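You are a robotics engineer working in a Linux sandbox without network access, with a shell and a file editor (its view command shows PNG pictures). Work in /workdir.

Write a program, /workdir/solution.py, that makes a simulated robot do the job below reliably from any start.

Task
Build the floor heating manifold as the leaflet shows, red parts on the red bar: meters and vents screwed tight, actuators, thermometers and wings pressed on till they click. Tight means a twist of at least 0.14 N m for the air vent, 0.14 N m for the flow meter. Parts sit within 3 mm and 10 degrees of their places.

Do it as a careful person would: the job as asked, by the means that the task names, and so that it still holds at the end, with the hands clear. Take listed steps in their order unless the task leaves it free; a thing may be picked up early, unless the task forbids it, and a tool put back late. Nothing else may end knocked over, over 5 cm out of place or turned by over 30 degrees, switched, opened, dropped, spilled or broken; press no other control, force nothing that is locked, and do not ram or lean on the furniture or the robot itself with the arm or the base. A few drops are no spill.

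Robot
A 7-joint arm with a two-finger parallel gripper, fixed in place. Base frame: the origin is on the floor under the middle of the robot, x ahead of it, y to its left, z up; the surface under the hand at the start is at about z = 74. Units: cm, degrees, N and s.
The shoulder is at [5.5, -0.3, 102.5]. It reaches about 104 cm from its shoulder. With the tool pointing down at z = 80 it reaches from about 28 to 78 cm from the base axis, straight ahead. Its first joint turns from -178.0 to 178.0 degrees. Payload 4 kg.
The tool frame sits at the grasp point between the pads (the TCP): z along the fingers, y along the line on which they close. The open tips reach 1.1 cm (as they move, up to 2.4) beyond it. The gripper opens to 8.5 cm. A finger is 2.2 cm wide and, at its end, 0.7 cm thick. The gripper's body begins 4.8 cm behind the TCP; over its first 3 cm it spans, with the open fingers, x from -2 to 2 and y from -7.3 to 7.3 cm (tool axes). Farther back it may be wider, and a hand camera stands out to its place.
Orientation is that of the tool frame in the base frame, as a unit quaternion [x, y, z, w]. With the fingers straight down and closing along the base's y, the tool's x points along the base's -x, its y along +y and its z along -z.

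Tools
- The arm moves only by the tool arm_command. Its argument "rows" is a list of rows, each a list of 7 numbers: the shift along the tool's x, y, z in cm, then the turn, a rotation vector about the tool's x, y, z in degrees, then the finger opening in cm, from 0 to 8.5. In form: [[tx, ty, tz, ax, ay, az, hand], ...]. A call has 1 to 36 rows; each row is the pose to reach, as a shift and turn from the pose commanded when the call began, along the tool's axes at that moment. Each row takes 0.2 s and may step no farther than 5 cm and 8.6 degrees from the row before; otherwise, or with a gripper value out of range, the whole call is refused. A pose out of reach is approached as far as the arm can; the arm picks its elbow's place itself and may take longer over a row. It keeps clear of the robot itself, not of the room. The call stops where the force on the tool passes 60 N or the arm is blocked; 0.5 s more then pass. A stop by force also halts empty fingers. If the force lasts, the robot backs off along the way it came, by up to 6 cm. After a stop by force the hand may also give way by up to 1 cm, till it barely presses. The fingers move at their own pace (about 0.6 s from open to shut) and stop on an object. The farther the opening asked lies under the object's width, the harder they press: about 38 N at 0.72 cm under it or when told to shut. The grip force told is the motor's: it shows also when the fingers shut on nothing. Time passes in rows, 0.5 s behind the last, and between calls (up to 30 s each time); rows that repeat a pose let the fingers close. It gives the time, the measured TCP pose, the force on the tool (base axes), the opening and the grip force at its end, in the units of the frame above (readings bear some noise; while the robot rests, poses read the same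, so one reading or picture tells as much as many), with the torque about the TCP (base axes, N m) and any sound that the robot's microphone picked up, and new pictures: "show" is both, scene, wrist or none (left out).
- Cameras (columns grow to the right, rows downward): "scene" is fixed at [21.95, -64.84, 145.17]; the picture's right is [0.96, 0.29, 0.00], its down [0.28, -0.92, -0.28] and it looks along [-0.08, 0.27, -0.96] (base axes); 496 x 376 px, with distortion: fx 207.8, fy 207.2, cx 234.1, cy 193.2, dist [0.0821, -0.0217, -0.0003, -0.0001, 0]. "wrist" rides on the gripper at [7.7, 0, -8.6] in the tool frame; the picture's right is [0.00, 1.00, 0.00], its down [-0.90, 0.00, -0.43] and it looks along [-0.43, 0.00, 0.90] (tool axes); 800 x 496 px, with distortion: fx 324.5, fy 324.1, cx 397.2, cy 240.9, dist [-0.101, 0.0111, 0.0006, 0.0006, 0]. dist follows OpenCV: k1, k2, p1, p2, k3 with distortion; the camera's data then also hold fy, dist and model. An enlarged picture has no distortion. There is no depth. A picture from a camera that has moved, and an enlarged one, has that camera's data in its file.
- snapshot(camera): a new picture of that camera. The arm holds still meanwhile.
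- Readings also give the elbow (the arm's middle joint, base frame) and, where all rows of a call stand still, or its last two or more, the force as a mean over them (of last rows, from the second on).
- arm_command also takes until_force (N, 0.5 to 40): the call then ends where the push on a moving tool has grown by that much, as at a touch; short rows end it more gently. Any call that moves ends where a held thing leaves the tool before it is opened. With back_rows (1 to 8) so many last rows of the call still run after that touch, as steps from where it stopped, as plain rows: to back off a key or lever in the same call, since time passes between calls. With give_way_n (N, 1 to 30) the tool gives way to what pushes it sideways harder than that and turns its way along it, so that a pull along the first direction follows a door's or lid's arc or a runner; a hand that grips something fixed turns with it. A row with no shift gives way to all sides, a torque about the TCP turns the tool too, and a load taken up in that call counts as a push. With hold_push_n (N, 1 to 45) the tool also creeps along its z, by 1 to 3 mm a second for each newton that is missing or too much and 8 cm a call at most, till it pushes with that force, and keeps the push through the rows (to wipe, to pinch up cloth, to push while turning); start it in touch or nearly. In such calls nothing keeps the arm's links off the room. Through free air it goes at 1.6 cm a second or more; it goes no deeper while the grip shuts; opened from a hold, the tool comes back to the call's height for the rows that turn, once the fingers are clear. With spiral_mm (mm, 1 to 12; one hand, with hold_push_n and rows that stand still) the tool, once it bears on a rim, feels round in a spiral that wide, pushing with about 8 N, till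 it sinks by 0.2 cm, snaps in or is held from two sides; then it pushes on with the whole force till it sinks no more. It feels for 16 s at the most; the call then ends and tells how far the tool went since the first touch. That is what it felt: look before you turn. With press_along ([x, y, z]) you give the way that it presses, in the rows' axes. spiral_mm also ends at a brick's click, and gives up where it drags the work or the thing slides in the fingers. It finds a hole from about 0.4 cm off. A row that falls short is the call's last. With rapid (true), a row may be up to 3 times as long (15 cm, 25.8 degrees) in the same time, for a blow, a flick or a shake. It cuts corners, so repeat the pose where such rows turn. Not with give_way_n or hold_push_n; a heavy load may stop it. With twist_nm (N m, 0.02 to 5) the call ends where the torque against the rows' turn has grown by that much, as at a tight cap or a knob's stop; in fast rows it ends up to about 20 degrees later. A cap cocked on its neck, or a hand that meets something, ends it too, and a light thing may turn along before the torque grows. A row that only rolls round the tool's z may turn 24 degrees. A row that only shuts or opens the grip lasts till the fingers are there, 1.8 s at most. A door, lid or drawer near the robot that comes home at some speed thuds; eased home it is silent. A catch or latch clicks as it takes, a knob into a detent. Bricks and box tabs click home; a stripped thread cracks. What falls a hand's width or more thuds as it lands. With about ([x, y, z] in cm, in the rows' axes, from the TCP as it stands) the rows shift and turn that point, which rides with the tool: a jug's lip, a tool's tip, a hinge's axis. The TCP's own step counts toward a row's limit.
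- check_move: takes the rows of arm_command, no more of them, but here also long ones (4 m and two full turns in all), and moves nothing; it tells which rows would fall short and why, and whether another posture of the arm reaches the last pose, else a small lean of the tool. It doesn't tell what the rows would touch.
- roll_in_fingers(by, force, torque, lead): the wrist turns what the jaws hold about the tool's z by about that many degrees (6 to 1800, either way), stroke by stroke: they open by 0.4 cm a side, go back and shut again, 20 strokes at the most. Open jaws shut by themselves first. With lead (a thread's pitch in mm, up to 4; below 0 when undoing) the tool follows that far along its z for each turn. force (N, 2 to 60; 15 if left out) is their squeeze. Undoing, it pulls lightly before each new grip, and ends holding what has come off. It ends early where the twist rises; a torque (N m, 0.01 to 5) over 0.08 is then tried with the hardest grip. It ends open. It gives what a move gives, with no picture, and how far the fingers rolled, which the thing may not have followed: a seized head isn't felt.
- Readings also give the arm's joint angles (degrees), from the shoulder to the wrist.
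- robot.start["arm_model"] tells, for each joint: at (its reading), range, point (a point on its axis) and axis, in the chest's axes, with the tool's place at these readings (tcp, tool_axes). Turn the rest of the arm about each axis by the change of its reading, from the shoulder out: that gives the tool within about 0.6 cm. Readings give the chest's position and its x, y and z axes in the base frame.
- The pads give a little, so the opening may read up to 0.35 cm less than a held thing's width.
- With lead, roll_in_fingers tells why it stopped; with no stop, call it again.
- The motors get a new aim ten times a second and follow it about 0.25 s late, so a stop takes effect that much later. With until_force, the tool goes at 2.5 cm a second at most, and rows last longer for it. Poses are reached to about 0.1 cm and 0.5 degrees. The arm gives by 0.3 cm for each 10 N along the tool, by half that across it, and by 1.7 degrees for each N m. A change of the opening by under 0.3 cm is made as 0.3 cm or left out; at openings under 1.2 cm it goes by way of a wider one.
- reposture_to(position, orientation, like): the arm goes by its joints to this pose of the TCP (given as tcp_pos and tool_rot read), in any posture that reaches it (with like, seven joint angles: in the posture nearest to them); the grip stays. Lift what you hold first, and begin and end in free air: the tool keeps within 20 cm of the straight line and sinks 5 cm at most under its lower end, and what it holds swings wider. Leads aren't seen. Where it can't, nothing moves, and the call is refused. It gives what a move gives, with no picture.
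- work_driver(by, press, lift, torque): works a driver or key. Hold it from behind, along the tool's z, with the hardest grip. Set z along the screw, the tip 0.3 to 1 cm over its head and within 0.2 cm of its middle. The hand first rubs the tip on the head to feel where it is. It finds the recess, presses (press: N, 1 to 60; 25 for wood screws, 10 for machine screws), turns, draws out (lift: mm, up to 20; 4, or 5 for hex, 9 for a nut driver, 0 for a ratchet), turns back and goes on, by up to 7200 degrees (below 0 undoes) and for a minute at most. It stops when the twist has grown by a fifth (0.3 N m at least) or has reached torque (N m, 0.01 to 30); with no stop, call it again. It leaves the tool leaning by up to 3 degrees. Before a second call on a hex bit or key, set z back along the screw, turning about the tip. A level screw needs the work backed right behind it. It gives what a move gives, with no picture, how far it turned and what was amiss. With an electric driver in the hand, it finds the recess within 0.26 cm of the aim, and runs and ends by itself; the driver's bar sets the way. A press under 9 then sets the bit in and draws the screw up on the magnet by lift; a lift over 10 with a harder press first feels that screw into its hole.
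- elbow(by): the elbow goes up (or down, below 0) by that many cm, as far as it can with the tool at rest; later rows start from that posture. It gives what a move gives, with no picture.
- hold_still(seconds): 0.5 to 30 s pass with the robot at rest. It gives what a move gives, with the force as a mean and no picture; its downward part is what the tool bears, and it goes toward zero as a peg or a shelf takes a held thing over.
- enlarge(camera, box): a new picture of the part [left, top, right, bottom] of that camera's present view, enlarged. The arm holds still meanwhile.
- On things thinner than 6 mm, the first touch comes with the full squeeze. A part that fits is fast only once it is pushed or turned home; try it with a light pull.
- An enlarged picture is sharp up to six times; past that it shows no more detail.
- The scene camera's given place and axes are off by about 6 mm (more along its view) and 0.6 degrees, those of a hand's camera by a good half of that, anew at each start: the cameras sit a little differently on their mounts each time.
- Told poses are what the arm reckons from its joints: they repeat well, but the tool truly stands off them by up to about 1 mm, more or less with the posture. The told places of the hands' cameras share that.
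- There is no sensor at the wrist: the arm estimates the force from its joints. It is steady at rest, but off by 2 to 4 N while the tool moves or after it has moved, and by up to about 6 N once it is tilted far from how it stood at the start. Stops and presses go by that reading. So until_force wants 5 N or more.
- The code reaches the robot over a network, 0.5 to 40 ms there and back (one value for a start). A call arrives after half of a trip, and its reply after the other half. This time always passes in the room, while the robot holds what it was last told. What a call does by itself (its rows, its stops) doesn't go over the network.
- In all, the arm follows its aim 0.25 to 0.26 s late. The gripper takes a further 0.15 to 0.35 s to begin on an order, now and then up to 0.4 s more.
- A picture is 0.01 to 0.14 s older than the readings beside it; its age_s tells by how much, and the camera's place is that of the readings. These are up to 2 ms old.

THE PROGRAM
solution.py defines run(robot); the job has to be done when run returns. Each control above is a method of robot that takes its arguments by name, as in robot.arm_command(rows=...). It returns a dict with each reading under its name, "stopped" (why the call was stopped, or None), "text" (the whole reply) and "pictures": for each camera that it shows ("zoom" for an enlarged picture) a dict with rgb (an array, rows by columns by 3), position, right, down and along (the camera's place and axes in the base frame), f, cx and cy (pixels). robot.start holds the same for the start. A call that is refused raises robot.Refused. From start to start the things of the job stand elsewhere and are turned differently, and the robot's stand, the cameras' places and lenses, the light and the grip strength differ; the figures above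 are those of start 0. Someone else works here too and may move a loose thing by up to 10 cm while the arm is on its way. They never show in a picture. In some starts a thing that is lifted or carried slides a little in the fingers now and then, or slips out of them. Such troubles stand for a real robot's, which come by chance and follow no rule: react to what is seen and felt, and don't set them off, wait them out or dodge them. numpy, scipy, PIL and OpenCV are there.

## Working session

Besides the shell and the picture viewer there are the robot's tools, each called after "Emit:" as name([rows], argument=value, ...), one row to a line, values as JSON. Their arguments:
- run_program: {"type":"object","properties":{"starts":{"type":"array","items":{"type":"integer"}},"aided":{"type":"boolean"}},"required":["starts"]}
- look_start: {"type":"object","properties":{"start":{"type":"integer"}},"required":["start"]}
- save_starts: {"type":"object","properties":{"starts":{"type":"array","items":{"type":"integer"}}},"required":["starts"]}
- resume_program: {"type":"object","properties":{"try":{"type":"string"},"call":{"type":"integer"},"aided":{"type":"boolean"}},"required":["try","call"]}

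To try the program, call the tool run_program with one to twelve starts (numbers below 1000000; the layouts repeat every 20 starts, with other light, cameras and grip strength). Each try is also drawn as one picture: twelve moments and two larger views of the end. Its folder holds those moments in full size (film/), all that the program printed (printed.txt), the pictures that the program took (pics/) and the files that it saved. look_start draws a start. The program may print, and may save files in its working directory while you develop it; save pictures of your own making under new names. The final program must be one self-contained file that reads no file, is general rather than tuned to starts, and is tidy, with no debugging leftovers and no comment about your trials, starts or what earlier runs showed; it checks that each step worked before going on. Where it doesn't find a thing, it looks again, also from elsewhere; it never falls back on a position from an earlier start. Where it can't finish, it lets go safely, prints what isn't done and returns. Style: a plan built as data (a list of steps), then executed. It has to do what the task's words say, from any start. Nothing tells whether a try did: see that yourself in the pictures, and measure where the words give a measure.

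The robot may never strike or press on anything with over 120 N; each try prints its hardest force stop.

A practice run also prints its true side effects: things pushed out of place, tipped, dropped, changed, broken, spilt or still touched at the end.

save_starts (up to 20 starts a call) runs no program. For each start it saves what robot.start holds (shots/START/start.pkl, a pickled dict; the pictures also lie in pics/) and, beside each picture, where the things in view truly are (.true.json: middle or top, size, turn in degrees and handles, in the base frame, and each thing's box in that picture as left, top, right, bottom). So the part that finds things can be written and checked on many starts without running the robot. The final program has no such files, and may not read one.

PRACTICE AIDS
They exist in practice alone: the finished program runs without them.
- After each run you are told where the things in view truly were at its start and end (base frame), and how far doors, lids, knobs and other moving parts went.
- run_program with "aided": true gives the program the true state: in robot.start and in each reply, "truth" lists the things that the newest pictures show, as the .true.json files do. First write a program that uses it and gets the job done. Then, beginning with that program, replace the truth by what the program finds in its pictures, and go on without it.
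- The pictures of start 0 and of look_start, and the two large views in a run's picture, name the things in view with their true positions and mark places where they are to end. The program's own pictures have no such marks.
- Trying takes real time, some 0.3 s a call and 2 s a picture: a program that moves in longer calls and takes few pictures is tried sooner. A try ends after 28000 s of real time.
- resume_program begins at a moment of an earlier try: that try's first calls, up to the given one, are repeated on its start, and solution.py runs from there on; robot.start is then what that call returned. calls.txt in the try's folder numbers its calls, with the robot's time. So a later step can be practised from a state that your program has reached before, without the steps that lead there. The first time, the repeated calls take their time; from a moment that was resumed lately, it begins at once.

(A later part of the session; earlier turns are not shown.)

View /workdir/v/w0.png

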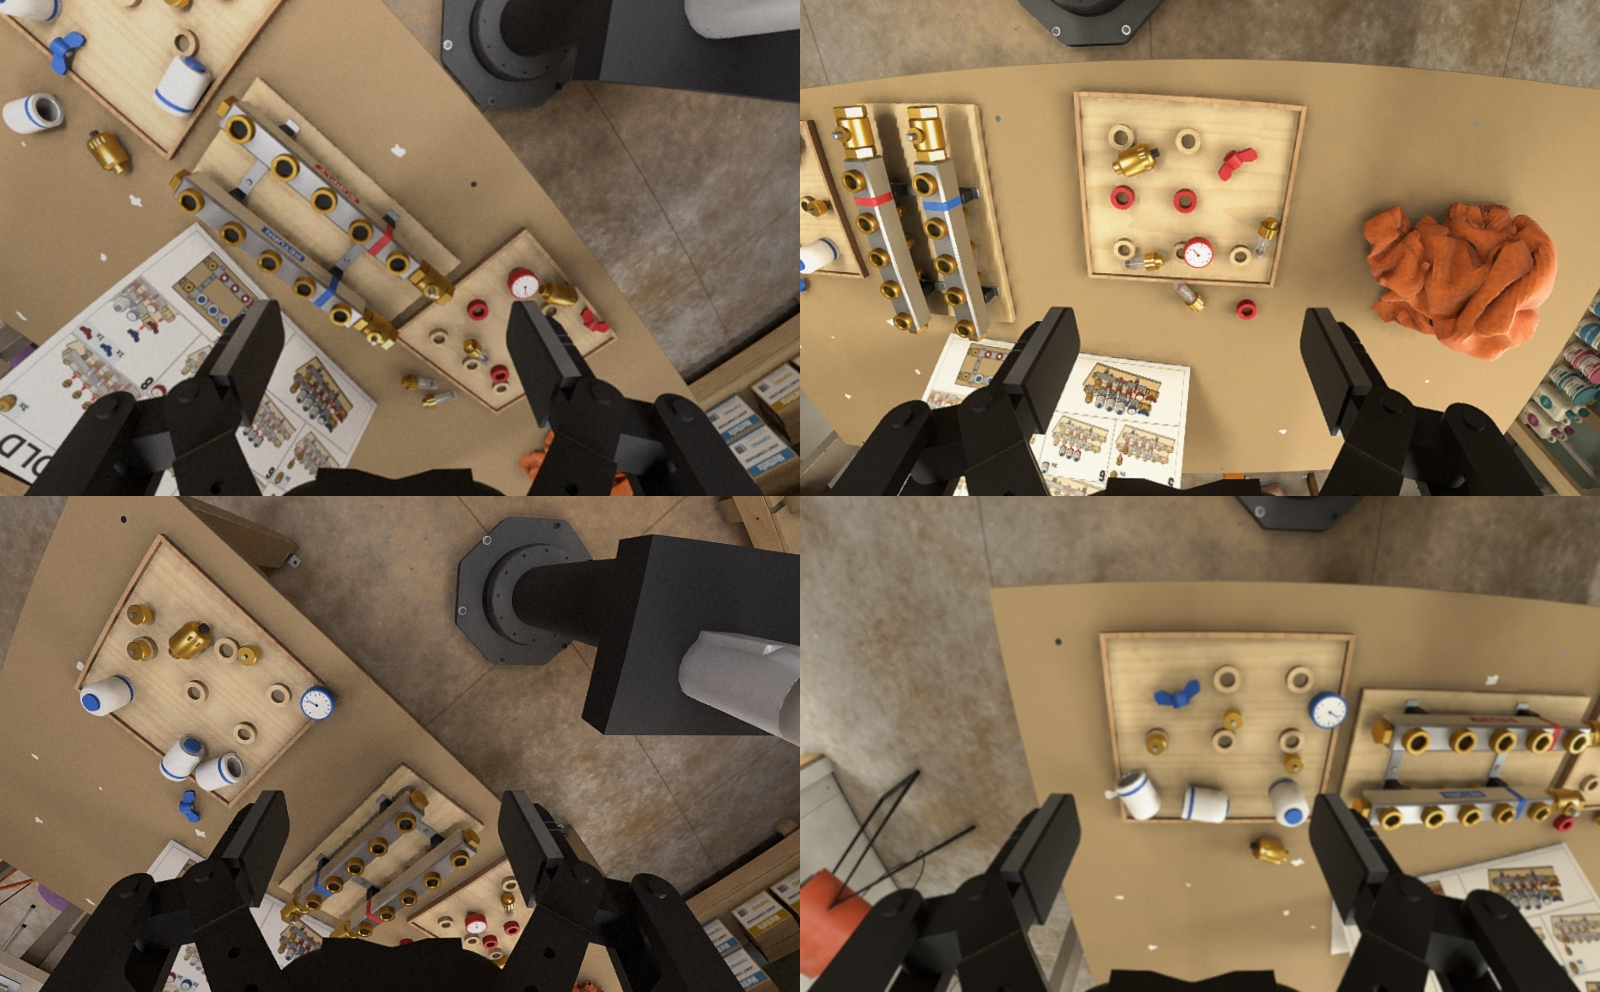

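View /workdir/v/s0.png

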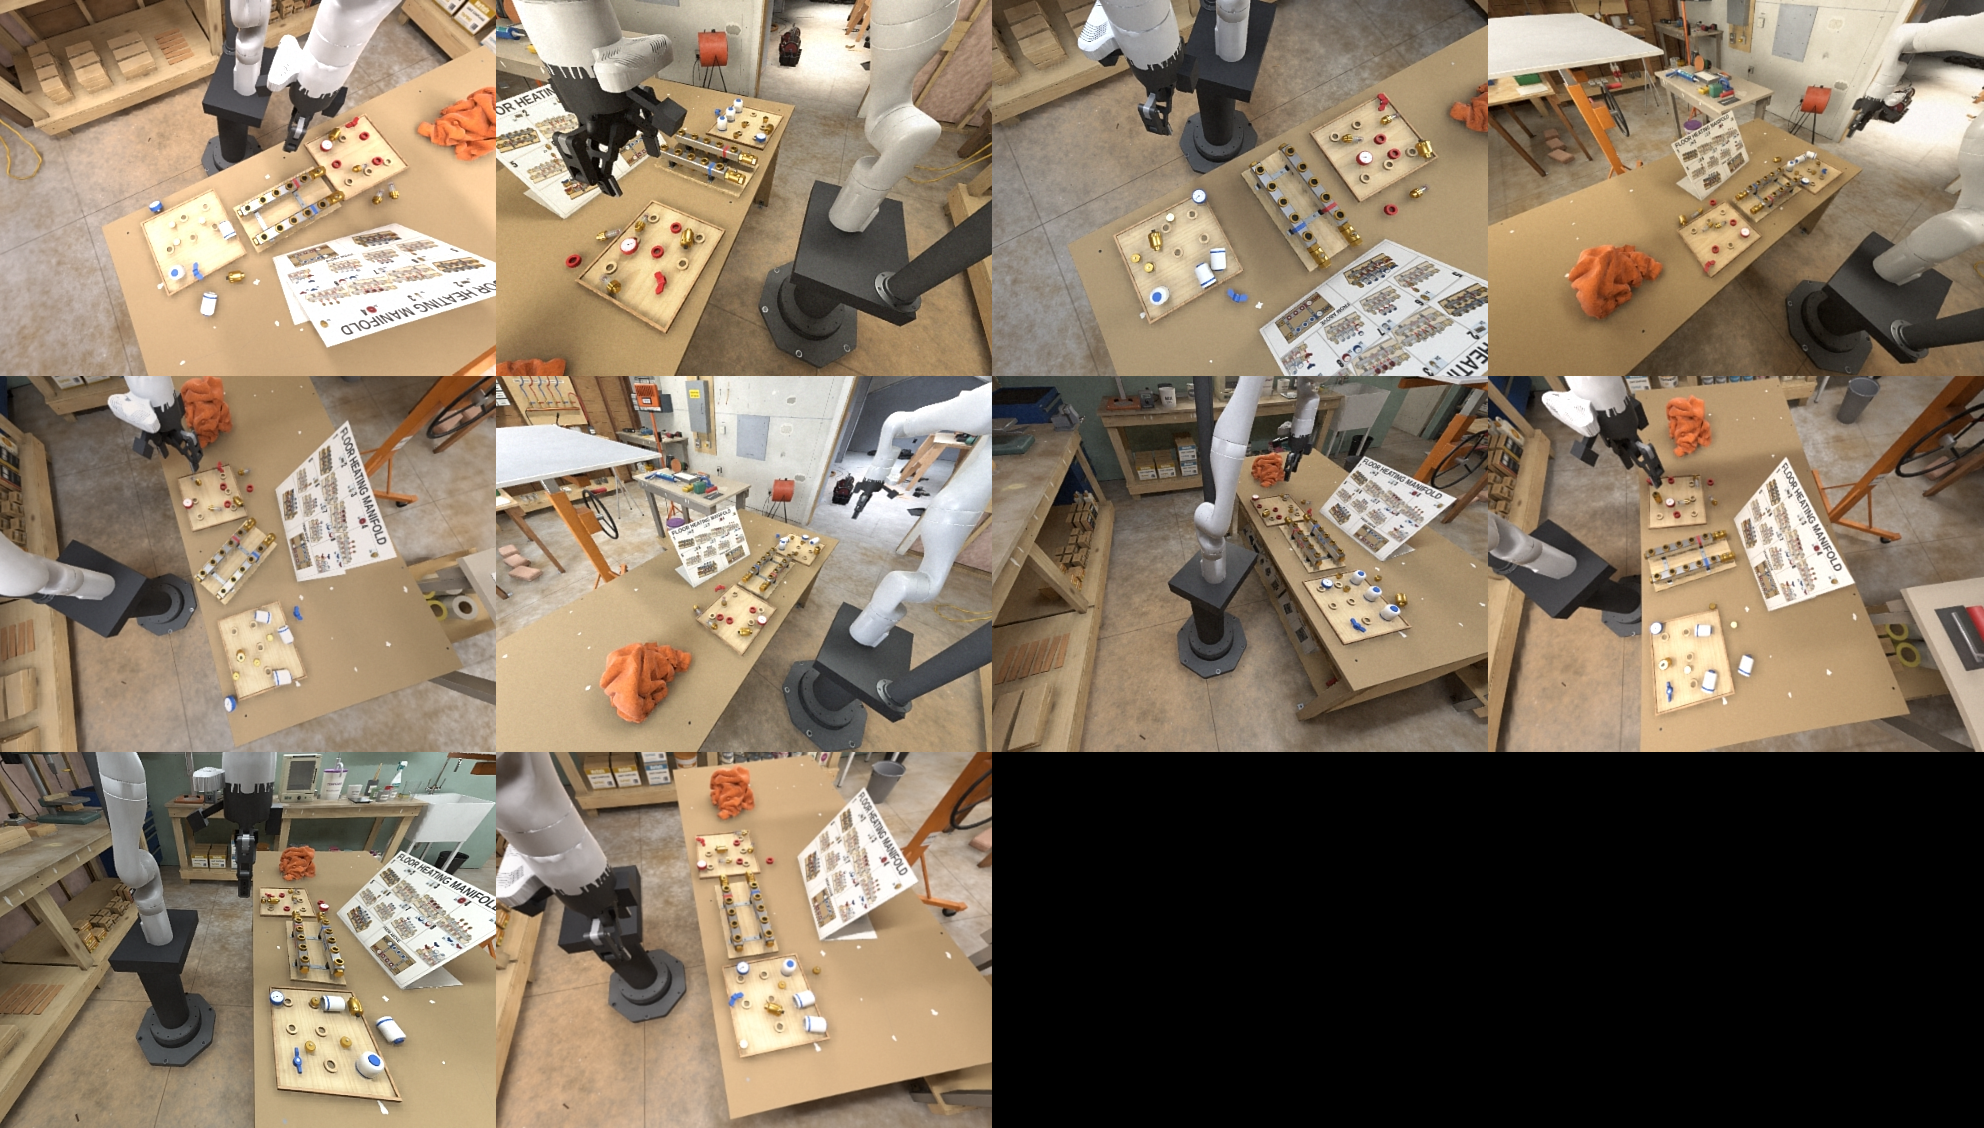

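```bash
cd /workdir; python3 -c "
import json,pickle
for s in range(11,20):
    d=pickle.load(open(f'shots/{s}/start.pkl','rb'))
    print('==',s,d['tcp_pos'],d['joint angles'])
    t=json.load(open(f'shots/{s}/pics/000_scene.true.json'))['things']
    print('; '.join(f\"{x['name'].split()[1]} {x['centre']} {x['yaw']:.0f} {x['tilt']}\" for x in sorted(t,key=lambda x:x['name'])))
" | sed 's/, /,/g'
```

```text
== 11 [48.18,-25.07,105.67] [-9.0,27.4,36.9,73.0,-16.1,84.8,-135.8]
vent [67.7,45.8,75.6] -22 90; vent [67.1,-13.6,75.6] -44 90; meter [47.7,54.0,75.8] -67 97; meter [48.1,42.7,75.7] 101 97; manifold [54.6,12.1,78.1] -85 0; ring [66.9,52.6,74.6] 38 0; ring [50.3,51.2,75.2] -152 0; ring [50.5,36.5,75.2] -90 0; thermometer [57.1,50.5,76.0] -95 2; thermometer [43.7,-9.9,76.0] -47 0; actuator [57.5,-29.1,77.4] -90 0; actuator [57.6,-13.1,77.4] -90 0; insert [51.8,-14.6,76.1] 158 2; insert [65.9,-23.5,75.4] 56 0; insert [46.2,-17.2,76.0] 56 0; wing [39.9,-24.5,75.5] -23 101
== 12 [45.26,7.54,107.73] [-35.1,26.2,-71.1,85.1,24.8,86.3,144.5]
vent [53.7,21.9,76.2] -21 90; vent [44.9,-36.9,76.2] -177 90; meter [60.4,37.7,75.7] -75 97; meter [70.9,39.5,75.1] 156 97; manifold [58.0,0.1,78.1] 171 0; ring [53.2,40.7,75.2] 12 0; ring [63.5,24.8,75.2] -164 0; ring [71.9,27.4,74.6] 6 0; thermometer [71.2,33.0,75.4] -179 0; thermometer [47.7,-23.7,76.0] -29 0; actuator [63.0,-43.5,77.4] -90 0; actuator [65.0,-26.1,76.6] -48 90; insert [47.9,-30.1,76.0] 36 0; insert [61.6,-38.2,76.0] 82 0; insert [54.4,-39.3,76.0] -144 0; wing [69.1,-41.4,75.1] -68 82
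== 13 [49.05,23.41,108.28] [10.3,28.0,-32.3,67.2,14.7,88.6,140.1]
vent [39.7,38.5,76.2] 1 90; vent [66.7,-26.6,75.6] 13 90; meter [50.9,34.3,75.7] 10 97; meter [68.0,45.1,75.2] -15 97; manifold [51.2,-0.8,78.1] 174 0; ring [67.1,36.1,74.6] 78 0; ring [56.5,37.6,75.2] -18 0; ring [48.8,26.5,75.2] -89 0; thermometer [41.3,26.3,76.0] -89 0; thermometer [35.7,-40.7,75.5] -162 45; actuator [59.8,-39.8,76.6] 74 90; actuator [58.9,-22.2,76.6] -124 90; insert [53.3,-18.8,76.0] -66 0; insert [54.4,-35.8,76.0] 60 0; insert [53.2,-28.0,76.0] 6 0; wing [64.6,-31.9,75.0] -168 86
== 14 [37.05,31.57,106.86] [42.7,18.4,-3.7,80.1,1.2,81.5,133.6]
vent [12.3,50.5,76.2] -23 90; vent [67.2,28.0,75.6] -3 90; meter [10.8,69.3,75.9] -3 88; meter [16.6,75.4,75.6] 10 80; manifold [40.9,36.7,78.1] -49 0; ring [25.4,59.2,75.2] -139 0; ring [12.0,58.2,75.2] -74 0; ring [23.4,71.5,74.6] -164 0; thermometer [15.2,45.6,76.0] -45 0; thermometer [53.9,19.5,76.0] -154 0; actuator [74.4,10.8,76.6] -174 90; actuator [60.5,21.6,77.4] -45 0; insert [40.4,13.8,75.1] 48 90; insert [56.7,12.7,76.0] 140 0; insert [60.9,14.1,76.0] -124 0; wing [71.1,23.8,74.9] 42 101
== 15 [17.23,-33.46,110.17] [-70.4,5.4,1.4,90.5,-0.1,84.1,-108.1]
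vent [43.4,-22.5,76.2] -72 90; vent [1.7,-62.7,76.2] -34 90; meter [60.7,-23.2,75.7] 74 97; meter [58.0,-40.7,75.6] -82 81; manifold [30.3,-48.3,78.1] -138 0; ring [55.9,-18.6,75.2] 38 0; ring [69.4,-30.2,74.6] 172 0; ring [54.0,-26.3,75.2] -9 0; thermometer [48.8,-30.8,76.0] -63 0; thermometer [8.0,-63.9,76.0] 37 0; actuator [6.7,-82.4,77.4] -135 0; actuator [20.3,-70.1,76.6] -8 90; insert [12.7,-65.8,76.1] -135 0; insert [2.5,-68.5,76.1] 137 2; insert [13.3,-76.2,76.0] -100 0; wing [-2.8,-66.6,75.5] 142 101
== 16 [19.35,-41.7,105.73] [-72.4,17.9,0.0,82.9,0.0,79.3,-107.6]
vent [68.3,-34.2,75.6] -54 90; vent [10.4,-76.1,76.2] 170 90; meter [64.6,-21.2,75.8] 28 97; meter [60.4,-28.8,75.7] 162 97; manifold [31.4,-50.0,78.1] -134 0; ring [56.6,-17.1,75.2] 43 0; ring [54.5,-24.0,75.2] 154 0; ring [59.9,-42.9,74.6] -63 0; thermometer [41.2,-22.9,76.0] -168 0; thermometer [3.5,-59.7,76.0] 110 0; actuator [9.1,-83.4,76.6] 55 90; actuator [16.7,-66.0,76.6] 106 90; insert [7.6,-63.0,76.1] -35 2; insert [11.2,-69.0,76.0] -133 0; insert [15.1,-78.6,76.0] -41 0; wing [-3.9,-71.8,75.7] -135 0
== 17 [42.68,-7.83,108.11] [19.5,9.5,38.4,91.3,-6.0,81.3,-160.7]
vent [61.6,-12.0,76.2] -168 90; vent [1.8,-59.0,77.5] -135 0; meter [67.3,-16.9,75.9] 135 88; meter [67.8,-26.5,75.2] -123 97; manifold [33.8,-42.1,78.1] -41 0; ring [70.6,-20.6,74.6] -175 0; ring [57.3,-19.5,75.2] 51 0; ring [51.3,-17.3,75.2] -24 0; thermometer [42.1,-18.7,76.0] -135 0; thermometer [7.4,-53.4,76.0] -135 0; actuator [6.7,-75.3,77.4] -135 0; actuator [17.3,-63.2,76.6] 19 90; insert [12.7,-58.7,76.1] -135 0; insert [17.3,-74.9,75.4] 21 0; insert [-1.1,-66.6,76.0] 158 0; wing [-4.3,-62.0,75.5] 80 101
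== 18 [28.78,-35.85,108.98] [-54.8,15.3,4.0,80.4,-1.1,84.3,-121.2]
vent [64.2,-4.1,76.2] -30 90; vent [12.8,-52.2,76.2] -130 90; meter [57.5,-13.1,75.8] -115 97; meter [70.6,-34.0,75.2] -43 97; manifold [39.7,-35.5,78.1] 44 0; ring [71.9,-8.1,75.2] -77 0; ring [85.0,-18.9,74.6] 11 0; ring [61.7,-22.6,75.2] 81 0; thermometer [52.7,-15.2,76.0] -135 0; thermometer [18.0,-49.9,76.0] -135 0; actuator [17.3,-71.8,77.4] -135 0; actuator [30.0,-61.5,76.6] 143 90; insert [27.3,-53.5,76.0] -72 0; insert [21.3,-56.7,76.1] 76 2; insert [31.2,-70.1,75.4] -54 0; wing [5.8,-59.0,75.5] -178 101
== 19 [4.23,-37.4,107.31] [-91.6,8.9,1.6,91.7,-0.3,79.4,-86.8]
vent [58.2,-9.4,76.2] 45 90; vent [21.3,-72.2,75.6] 138 90; meter [62.9,-13.7,75.7] 101 97; meter [60.1,-17.5,75.7] 139 97; manifold [31.8,-36.1,78.1] -135 0; ring [48.1,-17.7,75.2] -11 0; ring [50.3,-11.8,75.2] 158 0; ring [65.2,-22.4,74.6] 88 0; thermometer [41.9,-10.3,76.0] -138 0; thermometer [-6.3,-61.0,76.0] -113 0; actuator [8.0,-68.8,76.6] 16 90; actuator [19.0,-58.7,76.6] -71 90; insert [14.2,-54.0,76.0] 88 0; insert [1.4,-62.9,76.1] -135 0; insert [8.0,-52.0,76.0] 104 0; wing [3.9,-60.1,75.5] -49 101
```

View /workdir/v/s1.png

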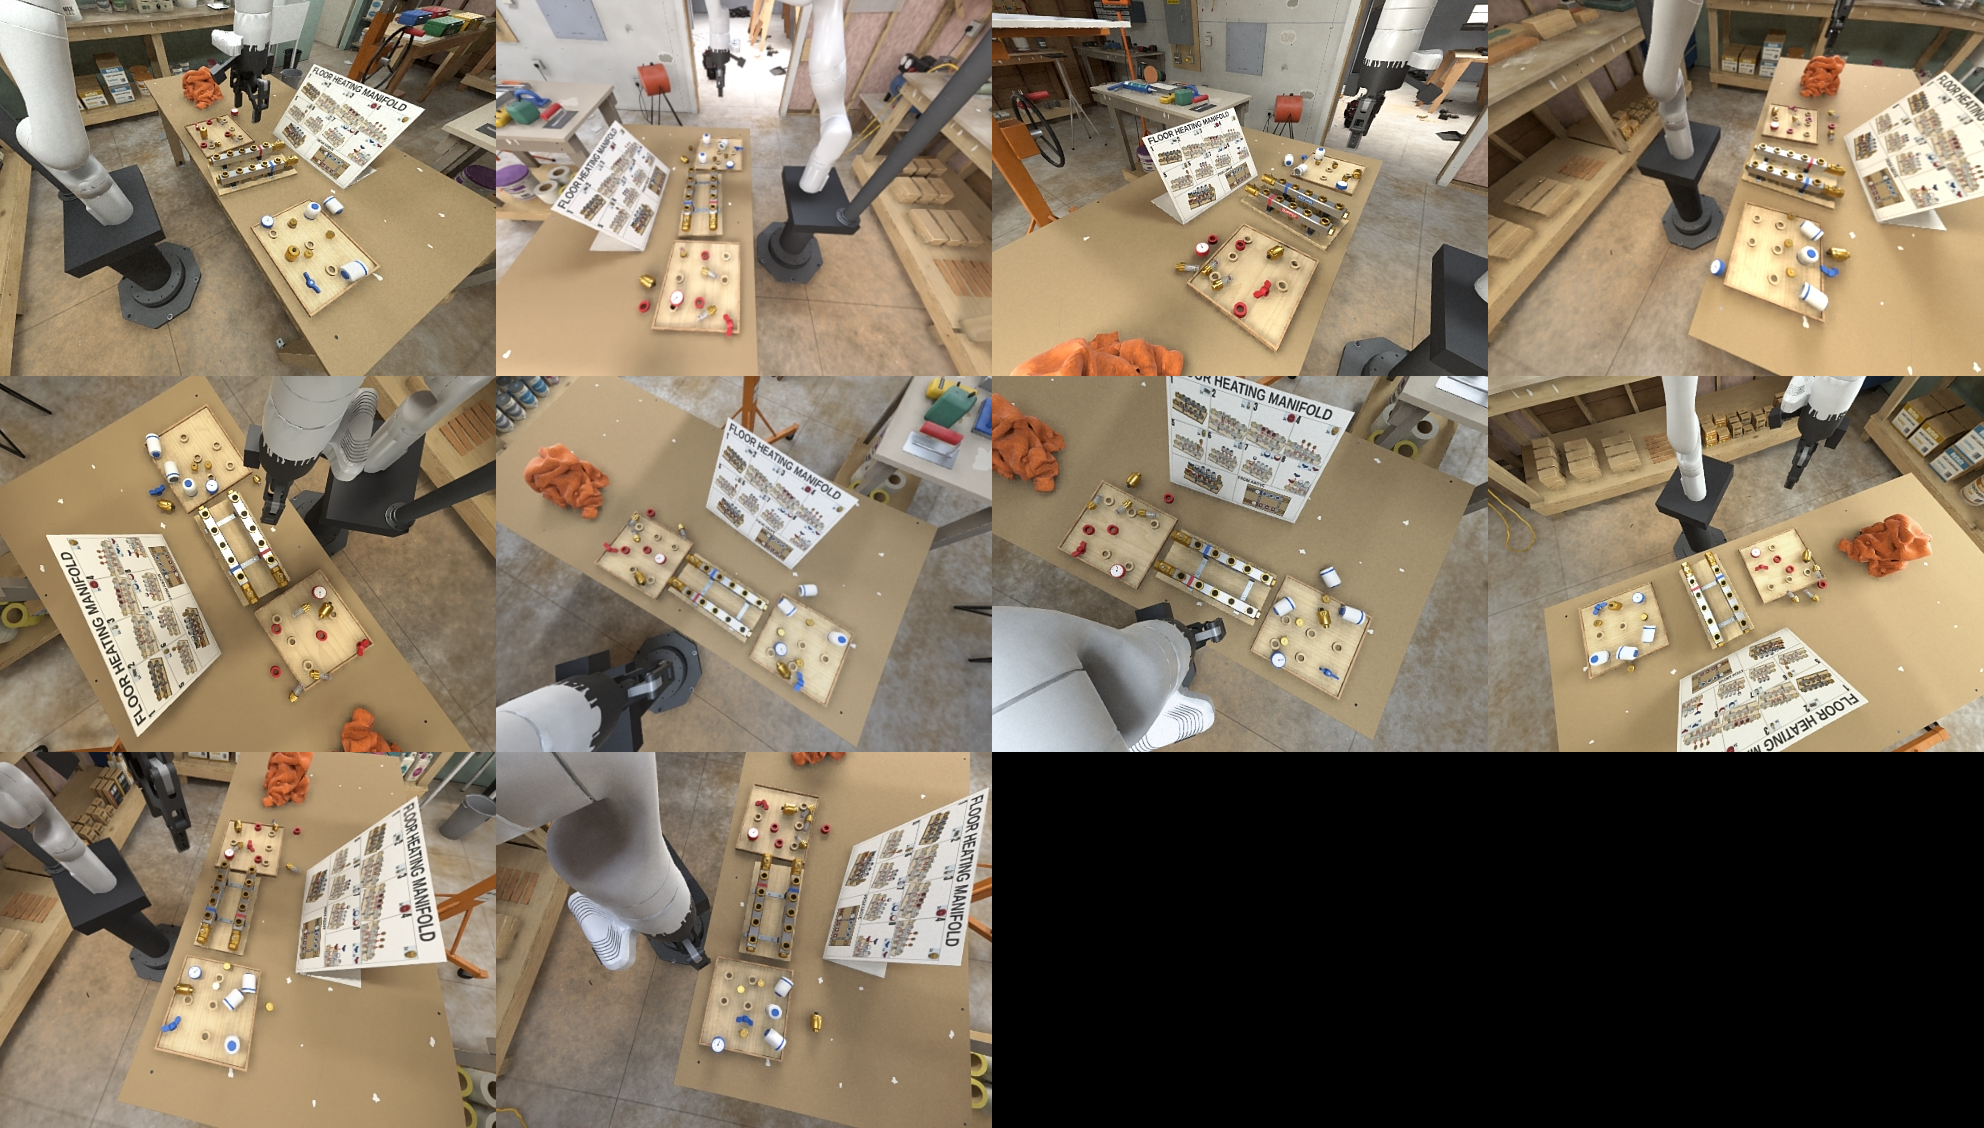

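```bash
mkdir -p /workdir/dev; cd /workdir; cat > dev/base0.py <<'EOF'
import numpy as np, cv2, pickle, time
from scipy.spatial.transform import Rotation as Rot

def unit(v):
    v=np.asarray(v,float); return v/np.linalg.norm(v)
def down(yaw, tilt=0.0):
    """tool pointing down; camera side behind (yaw = direction in which the camera looks)"""
    return Rot.from_euler('z',yaw,degrees=True).as_matrix() @ Rot.from_euler('y',-tilt,degrees=True).as_matrix() @ np.diag([-1.,1,-1])
class Arm:
    def __init__(s,robot):
        s.r=robot; s.last=robot.start
        s.p=np.array(robot.start['tcp_pos'],float); s.R=Rot.from_quat(robot.start['tool_rot']).as_matrix(); s.g=robot.start['finger_gap']
        s.n=0
    def sync(s):
        s.p=np.array(s.last['tcp_pos'],float); s.R=Rot.from_quat(s.last['tool_rot']).as_matrix()
    def move(s,p=None,R=None,g=None,step=4.0,astep=8.0,hold=0,**kw):
        p=s.p if p is None else np.array(p,float); R=s.R if R is None else R; g=s.g if g is None else g
        while True:
            d=s.R.T@(p-s.p); w=Rot.from_matrix(s.R.T@R).as_rotvec(degrees=True)
            n=max(1,int(np.ceil(max(np.linalg.norm(d)/step,np.linalg.norm(w)/astep))))
            m=min(n,36-hold)
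            rows=[[*(d*(i+1)/n),*(w*(i+1)/n),g] for i in range(m)]
            if m==n: rows+= [rows[-1]]*hold
            k=dict(kw)
            if m<n: k.pop('show',None)
            s.last=s.r.arm_command(rows=[[float(x) for x in r] for r in rows],**k)
            s.g=g
            if s.last['stopped']:
                print('STOP',s.last['stopped']); s.sync(); return s.last
            s.p=s.p+s.R@(d*m/n); s.R=s.R@Rot.from_rotvec(w*m/n,degrees=True).as_matrix()
            if m==n:
                if np.linalg.norm(s.p-s.last['tcp_pos'])>1.0: print('SHORT',s.p,s.last['text']); s.sync()
                return s.last
EOF
cat dev/base0.py > solution.py; cat >> solution.py <<'EOF'
def run(robot):
    a=Arm(robot)
    print(robot.start.keys()); print([k for k in dir(robot) if not k.startswith('_')])
    r=a.move([66,7,108],down(0,30),show='both'); print(r['text']); print(r.keys())
    for box in ([200,0,400,130],[400,0,600,130],[200,120,400,250],[400,120,600,250]):
        r=robot.enlarge(camera='wrist',box=box); print(r['text'])
    print({k:(v.shape if k=='rgb' else v) for k,v in r['pictures']['zoom'].items()})
    r=a.move([58,7,100],down(0,-15),show='wrist'); print(r['text'])
    print(r.get('truth'))
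EOF
```

```text
(no output)
```

Emit:
run_program(starts=[3], aided=true)

```text
start 3: the program crashed; ended at 0 s after 1 calls; force stops 0; side effects: none; picture: runs/002_start3/film.png
truly, at the start (base frame, cm): heating manifold middle [57.6, 6.6, 78.1], turned -90.0 degrees; locking ring middle [50.4, 45.4, 75.2], turned 90.0 degrees; valve insert middle [58.1, -17.2, 76.0], turned 91.0 degrees; locking ring middle [70.9, 31.4, 74.6], turned -142.0 degrees; valve insert middle [55.5, -33.5, 76.1], turned -90.0 degrees; valve insert middle [52.4, -24.8, 76.0], turned 135.0 degrees; locking ring middle [55.5, 31.5, 75.2], turned -90.0 degrees; air vent middle [70.3, 48.4, 75.8], turned -16.0 degrees; flow meter middle [57.9, 36.4, 75.7], turned -37.0 degrees; pipe thermometer middle [48.0, 31.5, 76.0], turned -90.0 degrees; air vent middle [72.8, -18.5, 75.6], turned 68.0 degrees; pipe thermometer middle [51.0, -14.4, 76.0], turned -86.0 degrees; valve actuator middle [62.5, -36.0, 76.6], turned -66.0 degrees; valve wing middle [49.9, -30.8, 75.5], turned -69.0 degrees; valve actuator middle [63.0, -17.5, 77.4], turned -90.0 degrees; flow meter middle [60.5, 42.2, 75.7], turned 33.0 degrees
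truly, at the end (base frame, cm): heating manifold middle [57.6, 6.6, 78.1], turned -90.0 degrees; locking ring middle [50.4, 45.4, 75.2], turned 90.0 degrees; valve insert middle [58.1, -17.2, 76.0], turned 91.0 degrees; locking ring middle [70.9, 31.4, 74.6], turned -142.0 degrees; valve insert middle [55.5, -33.5, 76.1], turned -90.0 degrees; valve insert middle [52.4, -24.8, 76.0], turned 135.0 degrees; locking ring middle [55.5, 31.5, 75.2], turned -90.0 degrees; air vent middle [70.3, 48.4, 75.8], turned -16.0 degrees; flow meter middle [57.9, 36.4, 75.7], turned -37.0 degrees; pipe thermometer middle [48.0, 31.5, 76.0], turned -90.0 degrees; air vent middle [72.8, -18.5, 75.6], turned 68.0 degrees; pipe thermometer middle [51.0, -14.4, 76.0], turned -86.0 degrees; valve actuator middle [62.5, -36.0, 76.6], turned -66.0 degrees; valve wing middle [49.9, -30.8, 75.5], turned -69.0 degrees; valve actuator middle [63.0, -17.5, 77.4], turned -90.0 degrees; flow meter middle [60.5, 42.2, 75.7], turned 33.0 degrees
dict_keys(['stopped', 'text', 'time_s', 'tcp_pos', 'tool_rot', 'ft_force', 'ft_torque', 'finger_gap', 'grasp_force', 'joint angles', 'elbow', 'chest position', 'chest axes', 'truth', 'pictures', 'arm_model'])
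['Refused', 'start']
Traceback (most recent call last):
  File "solution.py", line 37, in run
    r=a.move([66,7,108],down(0,30),show='both'); print(r['text']); print(r.keys())
  File "solution.py", line 26, in move
    s.last=s.r.arm_command(rows=[[float(x) for x in r] for r in rows],**k)
           ~~~~~~~~~~~~~~~^^^^^^^^^^^^^^^^^^^^^^^^^^^^^^^^^^^^^^^^^^^^^^^^
Refused: 8.51 is not a number from 0 to 8.5
```

```bash
cd /workdir; sed -i "s/s.g=robot.start\['finger_gap'\]/s.g=min(8.5,robot.start['finger_gap'])/" dev/base0.py solution.py
```

```text
(no output)
```

Emit:
run_program(starts=[3], aided=true)

```text
start 3: the program ran to its end; ended at 6 s after 6 calls; force stops 0; side effects: none; picture: runs/003_start3/film.png
truly, at the start (base frame, cm): heating manifold middle [57.6, 6.6, 78.1], turned -90.0 degrees; locking ring middle [50.4, 45.4, 75.2], turned 90.0 degrees; valve insert middle [58.1, -17.2, 76.0], turned 91.0 degrees; locking ring middle [70.9, 31.4, 74.6], turned -142.0 degrees; valve insert middle [55.5, -33.5, 76.1], turned -90.0 degrees; valve insert middle [52.4, -24.8, 76.0], turned 135.0 degrees; locking ring middle [55.5, 31.5, 75.2], turned -90.0 degrees; air vent middle [70.3, 48.4, 75.8], turned -16.0 degrees; flow meter middle [57.9, 36.4, 75.7], turned -37.0 degrees; pipe thermometer middle [48.0, 31.5, 76.0], turned -90.0 degrees; air vent middle [72.8, -18.5, 75.6], turned 68.0 degrees; pipe thermometer middle [51.0, -14.4, 76.0], turned -86.0 degrees; valve actuator middle [62.5, -36.0, 76.6], turned -66.0 degrees; valve wing middle [49.9, -30.8, 75.5], turned -69.0 degrees; valve actuator middle [63.0, -17.5, 77.4], turned -90.0 degrees; flow meter middle [60.5, 42.2, 75.7], turned 33.0 degrees
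truly, at the end (base frame, cm): heating manifold middle [57.6, 6.6, 78.1], turned -90.0 degrees; locking ring middle [50.4, 45.4, 75.2], turned 90.0 degrees; valve insert middle [58.1, -17.2, 76.0], turned 91.0 degrees; locking ring middle [70.9, 31.4, 74.6], turned -142.0 degrees; valve insert middle [55.5, -33.5, 76.1], turned -90.0 degrees; valve insert middle [52.4, -24.8, 76.0], turned 135.0 degrees; locking ring middle [55.5, 31.5, 75.2], turned -90.0 degrees; air vent middle [70.3, 48.4, 75.8], turned -16.0 degrees; flow meter middle [57.9, 36.4, 75.7], turned -37.0 degrees; pipe thermometer middle [48.0, 31.5, 76.0], turned -90.0 degrees; air vent middle [72.8, -18.5, 75.6], turned 68.0 degrees; pipe thermometer middle [51.0, -14.4, 76.0], turned -86.0 degrees; valve actuator middle [62.5, -36.0, 76.6], turned -66.0 degrees; valve wing middle [49.9, -30.8, 75.5], turned -69.0 degrees; valve actuator middle [63.0, -17.5, 77.4], turned -90.0 degrees; flow meter middle [60.5, 42.2, 75.7], turned 33.0 degrees

ft_force: [0.8, 1.4, 0.3]
ft_torque: [-0.15, 0.11, 0.06]
finger_gap: 8.51
grasp_force: 0.1
joint angles: [20.1, 45.8, 34.2, 52.7, -22.2, 102.2, -173.2]
elbow: [34.8, 9.8, 131.59]
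joints allow a turn about the tool's z of: [10.0, -360.0]
chest position: [-0.0, -0.01, 102.48]
chest axes: [[1.0, 0.0, 0.0], [0.0, 1.0, 0.0], [0.0, 0.0, 1.0]]
[{'name': 'heating manifold', 'centre': [57.6, 6.6, 78.1], 'size': [33.0, 17.0, 8.2], 'yaw': -90.0, 'tilt': 0, 'foot_top_z': [74.0, 82.2]}, {'name': 'locking ring', 'centre': [50.4, 45.4, 75.2], 'size': [3.0, 2.9, 1.3], 'yaw': 90.0, 'tilt': 0, 'foot_top_z': [74.6, 75.9]}, {'name': 'valve insert', 'centre': [58.1, -17.2, 76.0], 'size': [2.3, 2.3, 2.9], 'yaw': 91.0, 'tilt': 0, 'foot_top_z': [74.6, 77.5]}, {'name': 'locking ring', 'centre': [70.9, 31.4, 74.6], 'size': [3.0, 2.9, 1.3], 'yaw': -142.0, 'tilt': 0, 'foot_top_z': [74.0, 75.3]}, {'name': 'valve insert', 'centre': [55.5, -33.5, 76.1], 'size': [2.3, 2.3, 2.9], 'yaw': -90.0, 'tilt': 0, 'foot_top_z': [74.6, 77.5]}, {'name': 'valve insert', 'centre': [52.4, -24.8, 76.0], 'size': [2.3, 2.3, 2.9], 'yaw': 135.0, 'tilt': 0, 'foot_top_z': [74.6, 77.5]}, {'name': 'locking ring', 'centre': [55.5, 31.5, 75.2], 'size': [3.0, 2.9, 1.3], 'yaw': -90.0, 'tilt': 0, 'foot_top_z': [74.6, 75.9]}, {'name': 'air vent', 'centre': [70.3, 48.4, 75.8], 'size': [3.2, 3.2, 5.7], 'yaw': -16.0, 'tilt': 96, 'foot_top_z': [73.9, 77.6]}, {'name': 'flow meter', 'centre': [57.9, 36.4, 75.7], 'size': [2.5, 2.5, 6.1], 'yaw': -37.0, 'tilt': 97, 'foot_top_z': [73.9, 77.6]}, {'name': 'pipe thermometer', 'centre': [48.0, 31.5, 76.0], 'size': [4.0, 4.0, 2.8], 'yaw': -90.0, 'tilt': 0, 'foot_top_z': [74.6, 77.4]}, {'name': 'air vent', 'centre': [72.8, -18.5, 75.6], 'size': [3.2, 3.2, 5.7], 'yaw': 68.0, 'tilt': 90, 'foot_top_z': [74.0, 77.2]}, {'name': 'pipe thermometer', 'centre': [51.0, -14.4, 76.0], 'size': [4.0, 4.0, 2.8], 'yaw': -86.0, 'tilt': 0, 'foot_top_z': [74.6, 77.4]}, {'name': 'valve actuator',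 'centre': [62.5, -36.0, 76.6], 'size': [4.0, 4.0, 5.6], 'yaw': -66.0, 'tilt': 90, 'foot_top_z': [74.2, 78.9]}, {'name': 'valve wing', 'centre': [49.9, -30.8, 75.5], 'size': [5.4, 1.9, 2.3], 'yaw': -69.0, 'tilt': 101, 'foot_top_z': [73.9, 77.1]}, {'name': 'valve actuator', 'centre': [63.0, -17.5, 77.4], 'size': [4.0, 4.0, 5.6], 'yaw': -90.0, 'tilt': 0, 'foot_top_z': [74.6, 80.2]}, {'name': 'flow meter', 'centre': [60.5, 42.2, 75.7], 'size': [2.5, 2.5, 6.1], 'yaw': 33.0, 'tilt': 97, 'foot_top_z': [73.9, 77.6]}]
```

```bash
cd /workdir/runs/003_start3; ls -R . | head -50; cat calls.txt; cut -c1-400 printed.txt | head -60
```

```text
.:
calls.txt
film
film.png
pics
printed.txt
solution.py

./film:
00_0s.png
01_0s.png
02_0s.png
03_4s.png
04_4s.png
05_4s.png
06_4s.png
07_4s.png
08_4s.png
09_6s.png
10_6s.png
11_6s.png

./pics:
000_scene.json
000_scene.png
000_wrist.json
000_wrist.png
001_scene.json
001_scene.png
001_wrist.json
001_wrist.png
002_zoom.json
002_zoom.png
003_zoom.json
003_zoom.png
004_zoom.json
004_zoom.png
005_zoom.json
005_zoom.png
006_wrist.json
006_wrist.png
1 3.5 s arm_command
2 3.6 s enlarge
3 3.6 s enlarge
4 3.7 s enlarge
5 3.7 s enlarge
6 6.2 s arm_command
dict_keys(['stopped', 'text', 'time_s', 'tcp_pos', 'tool_rot', 'ft_force', 'ft_torque', 'finger_gap', 'grasp_force', 'joint angles', 'elbow', 'chest position', 'chest axes', 'truth', 'pictures', 'arm_model'])
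['Refused', 'start']
time_s: 3.5
tcp_pos: [66.04, 6.87, 108.06]
tool_rot: [0.0, 0.966, 0.0, 0.258]
ft_force: [-0.8, 2.4, 0.8]
ft_torque: [-0.2, 0.0, -0.03]
finger_gap: 8.51
grasp_force: 0.1
joint angles: [32.8, 22.0, 35.8, 83.9, -15.4, 48.5, -175.2]
elbow: [19.92, 8.21, 141.39]
joints allow a turn about the tool's z of: [30.0, -360.0]
chest position: [-0.0, -0.01, 102.48]
chest axes: [[1.0, 0.0, 0.0], [0.0, 1.0, 0.0], [0.0, 0.0, 1.0]]
dict_keys(['stopped', 'text', 'time_s', 'tcp_pos', 'tool_rot', 'ft_force', 'ft_torque', 'finger_gap', 'grasp_force', 'joint angles', 'elbow', "joints allow a turn about the tool's z of", 'chest position', 'chest axes', 'truth', 'pictures'])
3.19 times; it has an f, cx and cy of its own
3.18 times; it has an f, cx and cy of its own
3.62 times; it has an f, cx and cy of its own
3.62 times; it has an f, cx and cy of its own
{'position': array([ 55.02,   6.83, 111.7 ]), 'right': array([4.e-04, 1.e+00, 6.e-04]), 'down': array([ 5.684e-01, -8.000e-04,  8.227e-01]), 'along': array([ 8.227e-01,  1.000e-04, -5.685e-01]), 'f': 1176.3, 'cx': 5.7, 'cy': 464.9, 'age_s': 0.032, 'rgb': (499, 800, 3)}
time_s: 6.2
tcp_pos: [57.99, 6.98, 99.93]
tool_rot: [-0.002, 0.991, 0.001, -0.13]
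ft_force: [0.8, 1.4, 0.3]
ft_torque: [-0.15, 0.11, 0.06]
finger_gap: 8.51
grasp_force: 0.1
joint angles: [20.1, 45.8, 34.2, 52.7, -22.2, 102.2, -173.2]
elbow: [34.8, 9.8, 131.59]
joints allow a turn about the tool's z of: [10.0, -360.0]
chest position: [-0.0, -0.01, 102.48]
chest axes: [[1.0, 0.0, 0.0], [0.0, 1.0, 0.0], [0.0, 0.0, 1.0]]
[{'name': 'heating manifold', 'centre': [57.6, 6.6, 78.1], 'size': [33.0, 17.0, 8.2], 'yaw': -90.0, 'tilt': 0, 'foot_top_z': [74.0, 82.2]}, {'name': 'locking ring', 'centre': [50.4, 45.4, 75.2], 'size': [3.0, 2.9, 1.3], 'yaw': 90.0, 'tilt': 0, 'foot_top_z': [74.6, 75.9]}, {'name': 'valve insert', 'centre': [58.1, -17.2, 76.0], 'size': [2.3, 2.3, 2.9], 'yaw': 91.0, 'tilt': 0, 'foot_top_z': [74.6, 7
```

View /workdir/runs/003_start3/pics/001_wrist.png

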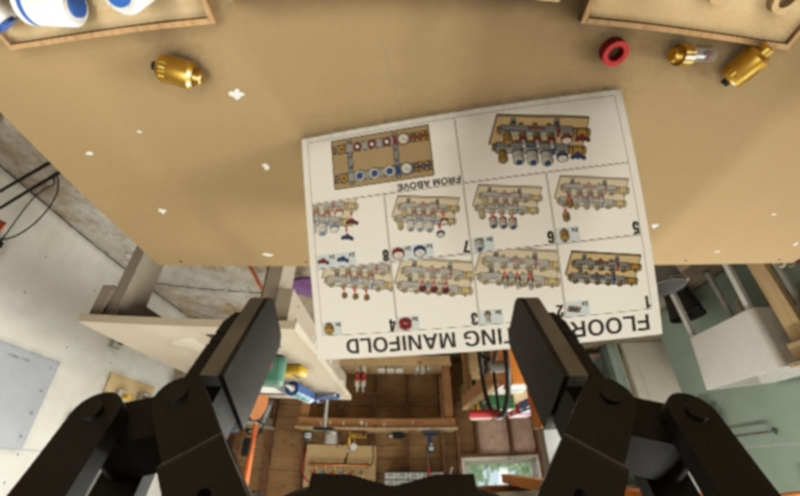

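View /workdir/runs/003_start3/pics/006_wrist.png

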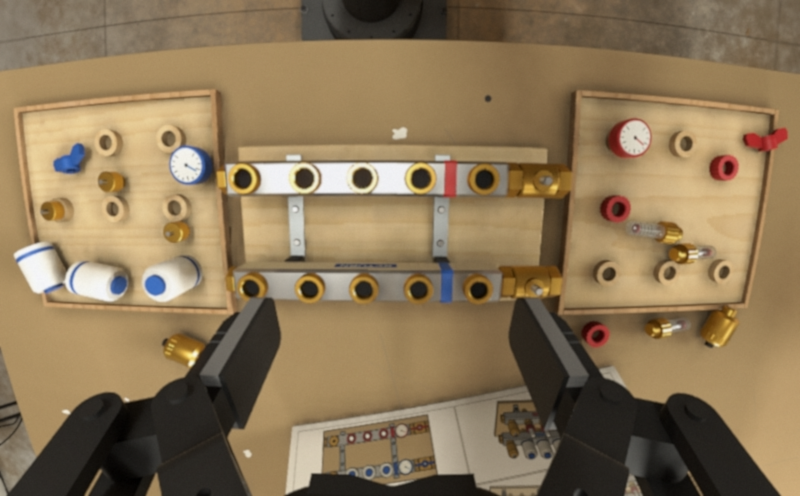

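```bash
cd /workdir; python3 -c "
import cv2,numpy as np
ims=[cv2.resize(cv2.imread(f'runs/003_start3/pics/00{i}_zoom.png'),(800,500)) for i in range(2,6)]
cv2.imwrite('v/a.png',np.vstack([np.hstack(ims[:2]),np.hstack(ims[2:])]))"
```

```text
(no output)
```

View /workdir/v/a.png

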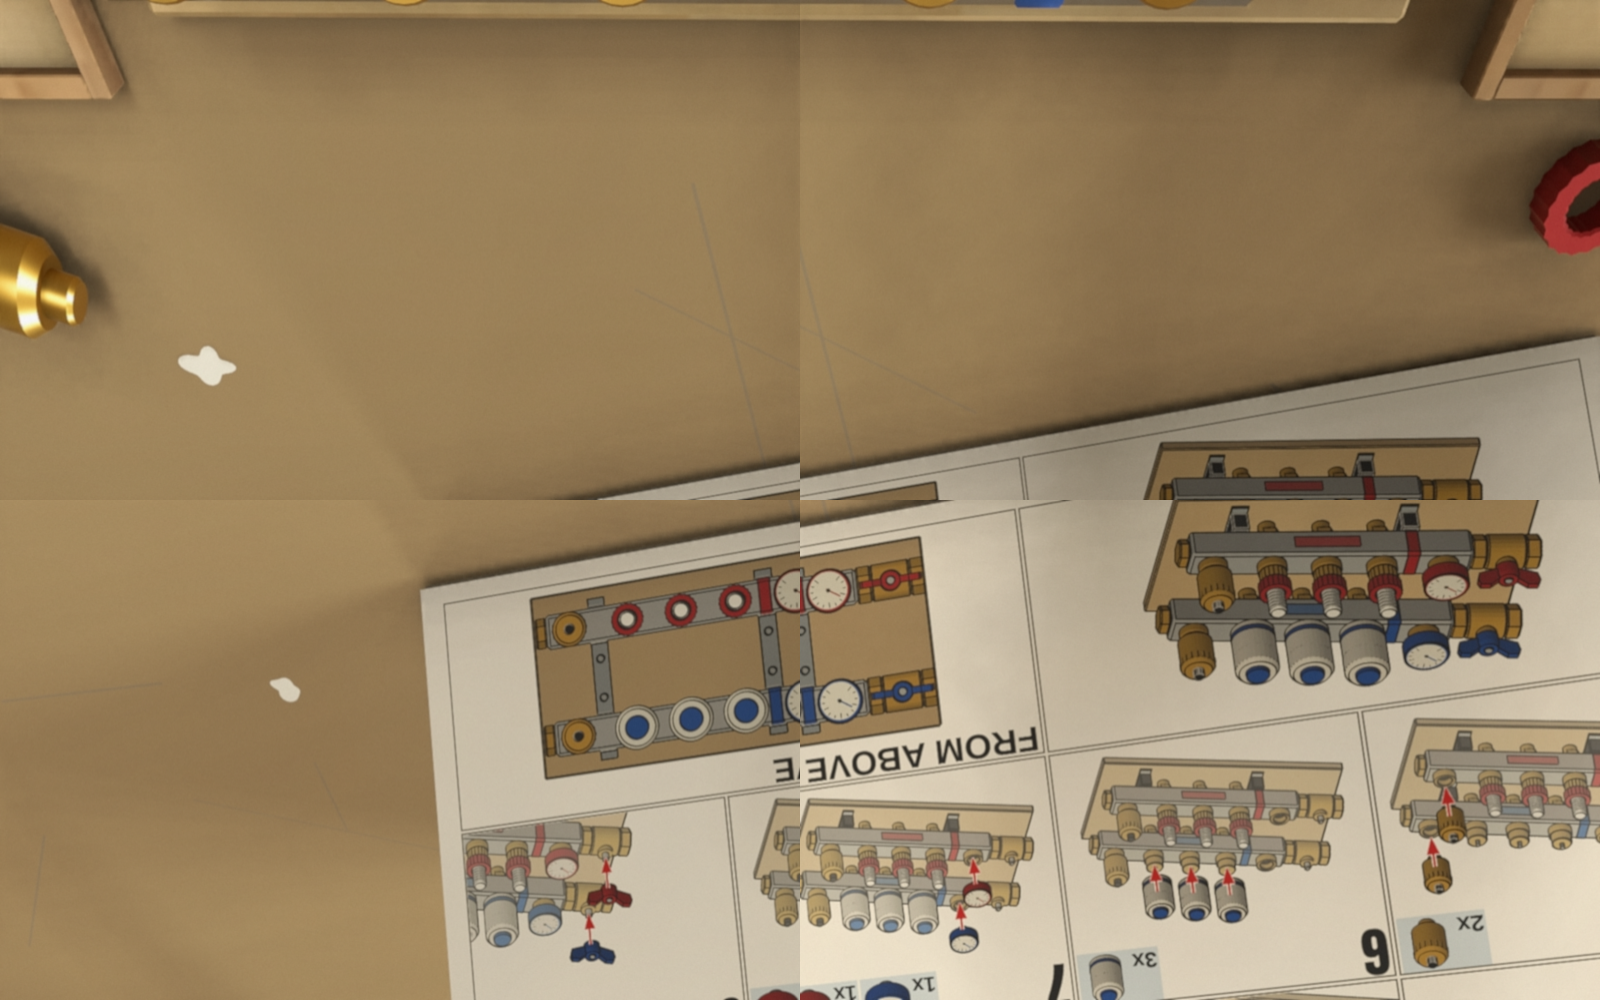

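```bash
cd /workdir; cat dev/base0.py > solution.py; cat >> solution.py <<'EOF'
def proj(pic,P):
    d=np.asarray(P,float)-pic['position']; x=d@pic['right']/(d@pic['along']); y=d@pic['down']/(d@pic['along'])
    k=pic['dist']; r2=x*x+y*y; s=1+k[0]*r2+k[1]*r2*r2
    return pic['cx']+pic['f']*x*s, pic['cy']+pic['fy']*y*s
def zoom(robot,pic,P,half):
    u,v=proj(pic,P); w=max(67,half*pic['f']/np.linalg.norm(np.array(P)-pic['position'])*1.6); h=w*0.62
    u=np.clip(u,w,800-w); v=np.clip(v,h,496-h)
    return robot.enlarge(camera='wrist',box=[int(u-w),int(v-h),int(u+w),int(v+h)])
def run(robot):
    a=Arm(robot)
    r=a.move([66,7,108],down(0,30),show='wrist')
    for box in ([470,235,670,345],[300,245,500,355],[470,160,670,270],[300,170,500,280]):
        r=robot.enlarge(camera='wrist',box=box)
    r=a.move([58,7,95],down(0,-25),show='wrist'); pic=r['pictures']['wrist']
    for P in ([53,20,81],[53,10,81],[53,-4,81],[62,20,81]): zoom(robot,pic,P,3.5)
    r=a.move([56,38,88],down(0,-20),show='wrist'); pic=r['pictures']['wrist']
    for P in ([58,36.4,75.7],[48,31.5,76],[48,51,76],[55.5,31.5,75]): zoom(robot,pic,P,3.5)
    r=a.move([56,-25,90],down(0,-20),show='wrist'); pic=r['pictures']['wrist']
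    for P in ([49.9,-30.8,75.5],[52.4,-24.8,76],[62.5,-36,76.6],[63,-17.5,77.4]): zoom(robot,pic,P,3.5)
    r=a.move([50,7,92],down(0,30),show='wrist'); pic=r['pictures']['wrist']
    for P in ([53,20,81],[53,10,81],[53,-4,81],[58,7,80]): zoom(robot,pic,P,3.5 if P[0]==53 else 12)
EOF
cat > dev/mont.py <<'EOF'
import sys,cv2,numpy as np,glob
out,cols,w=sys.argv[1],int(sys.argv[2]),int(sys.argv[3]); fs=sys.argv[4:]
rot=False
if fs[0]=='rot': rot=True; fs=fs[1:]
ims=[]
for f in fs:
    i=cv2.imread(f)
    if rot: i=i[::-1,::-1].copy()
    i=cv2.resize(i,(w,int(i.shape[0]*w/i.shape[1])),interpolation=cv2.INTER_AREA)
    cv2.putText(i,f.split('/')[-1][:-4],(3,14),0,0.5,(0,255,0),1); ims.append(i)
h=max(i.shape[0] for i in ims)
ims=[np.vstack([i,np.zeros((h-i.shape[0],w,3),np.uint8)]) for i in ims]
while len(ims)%cols: ims.append(ims[0]*0)
cv2.imwrite(out,np.vstack([np.hstack(ims[k:k+cols]) for k in range(0,len(ims),cols)]))
EOF
```

```text
(no output)
```

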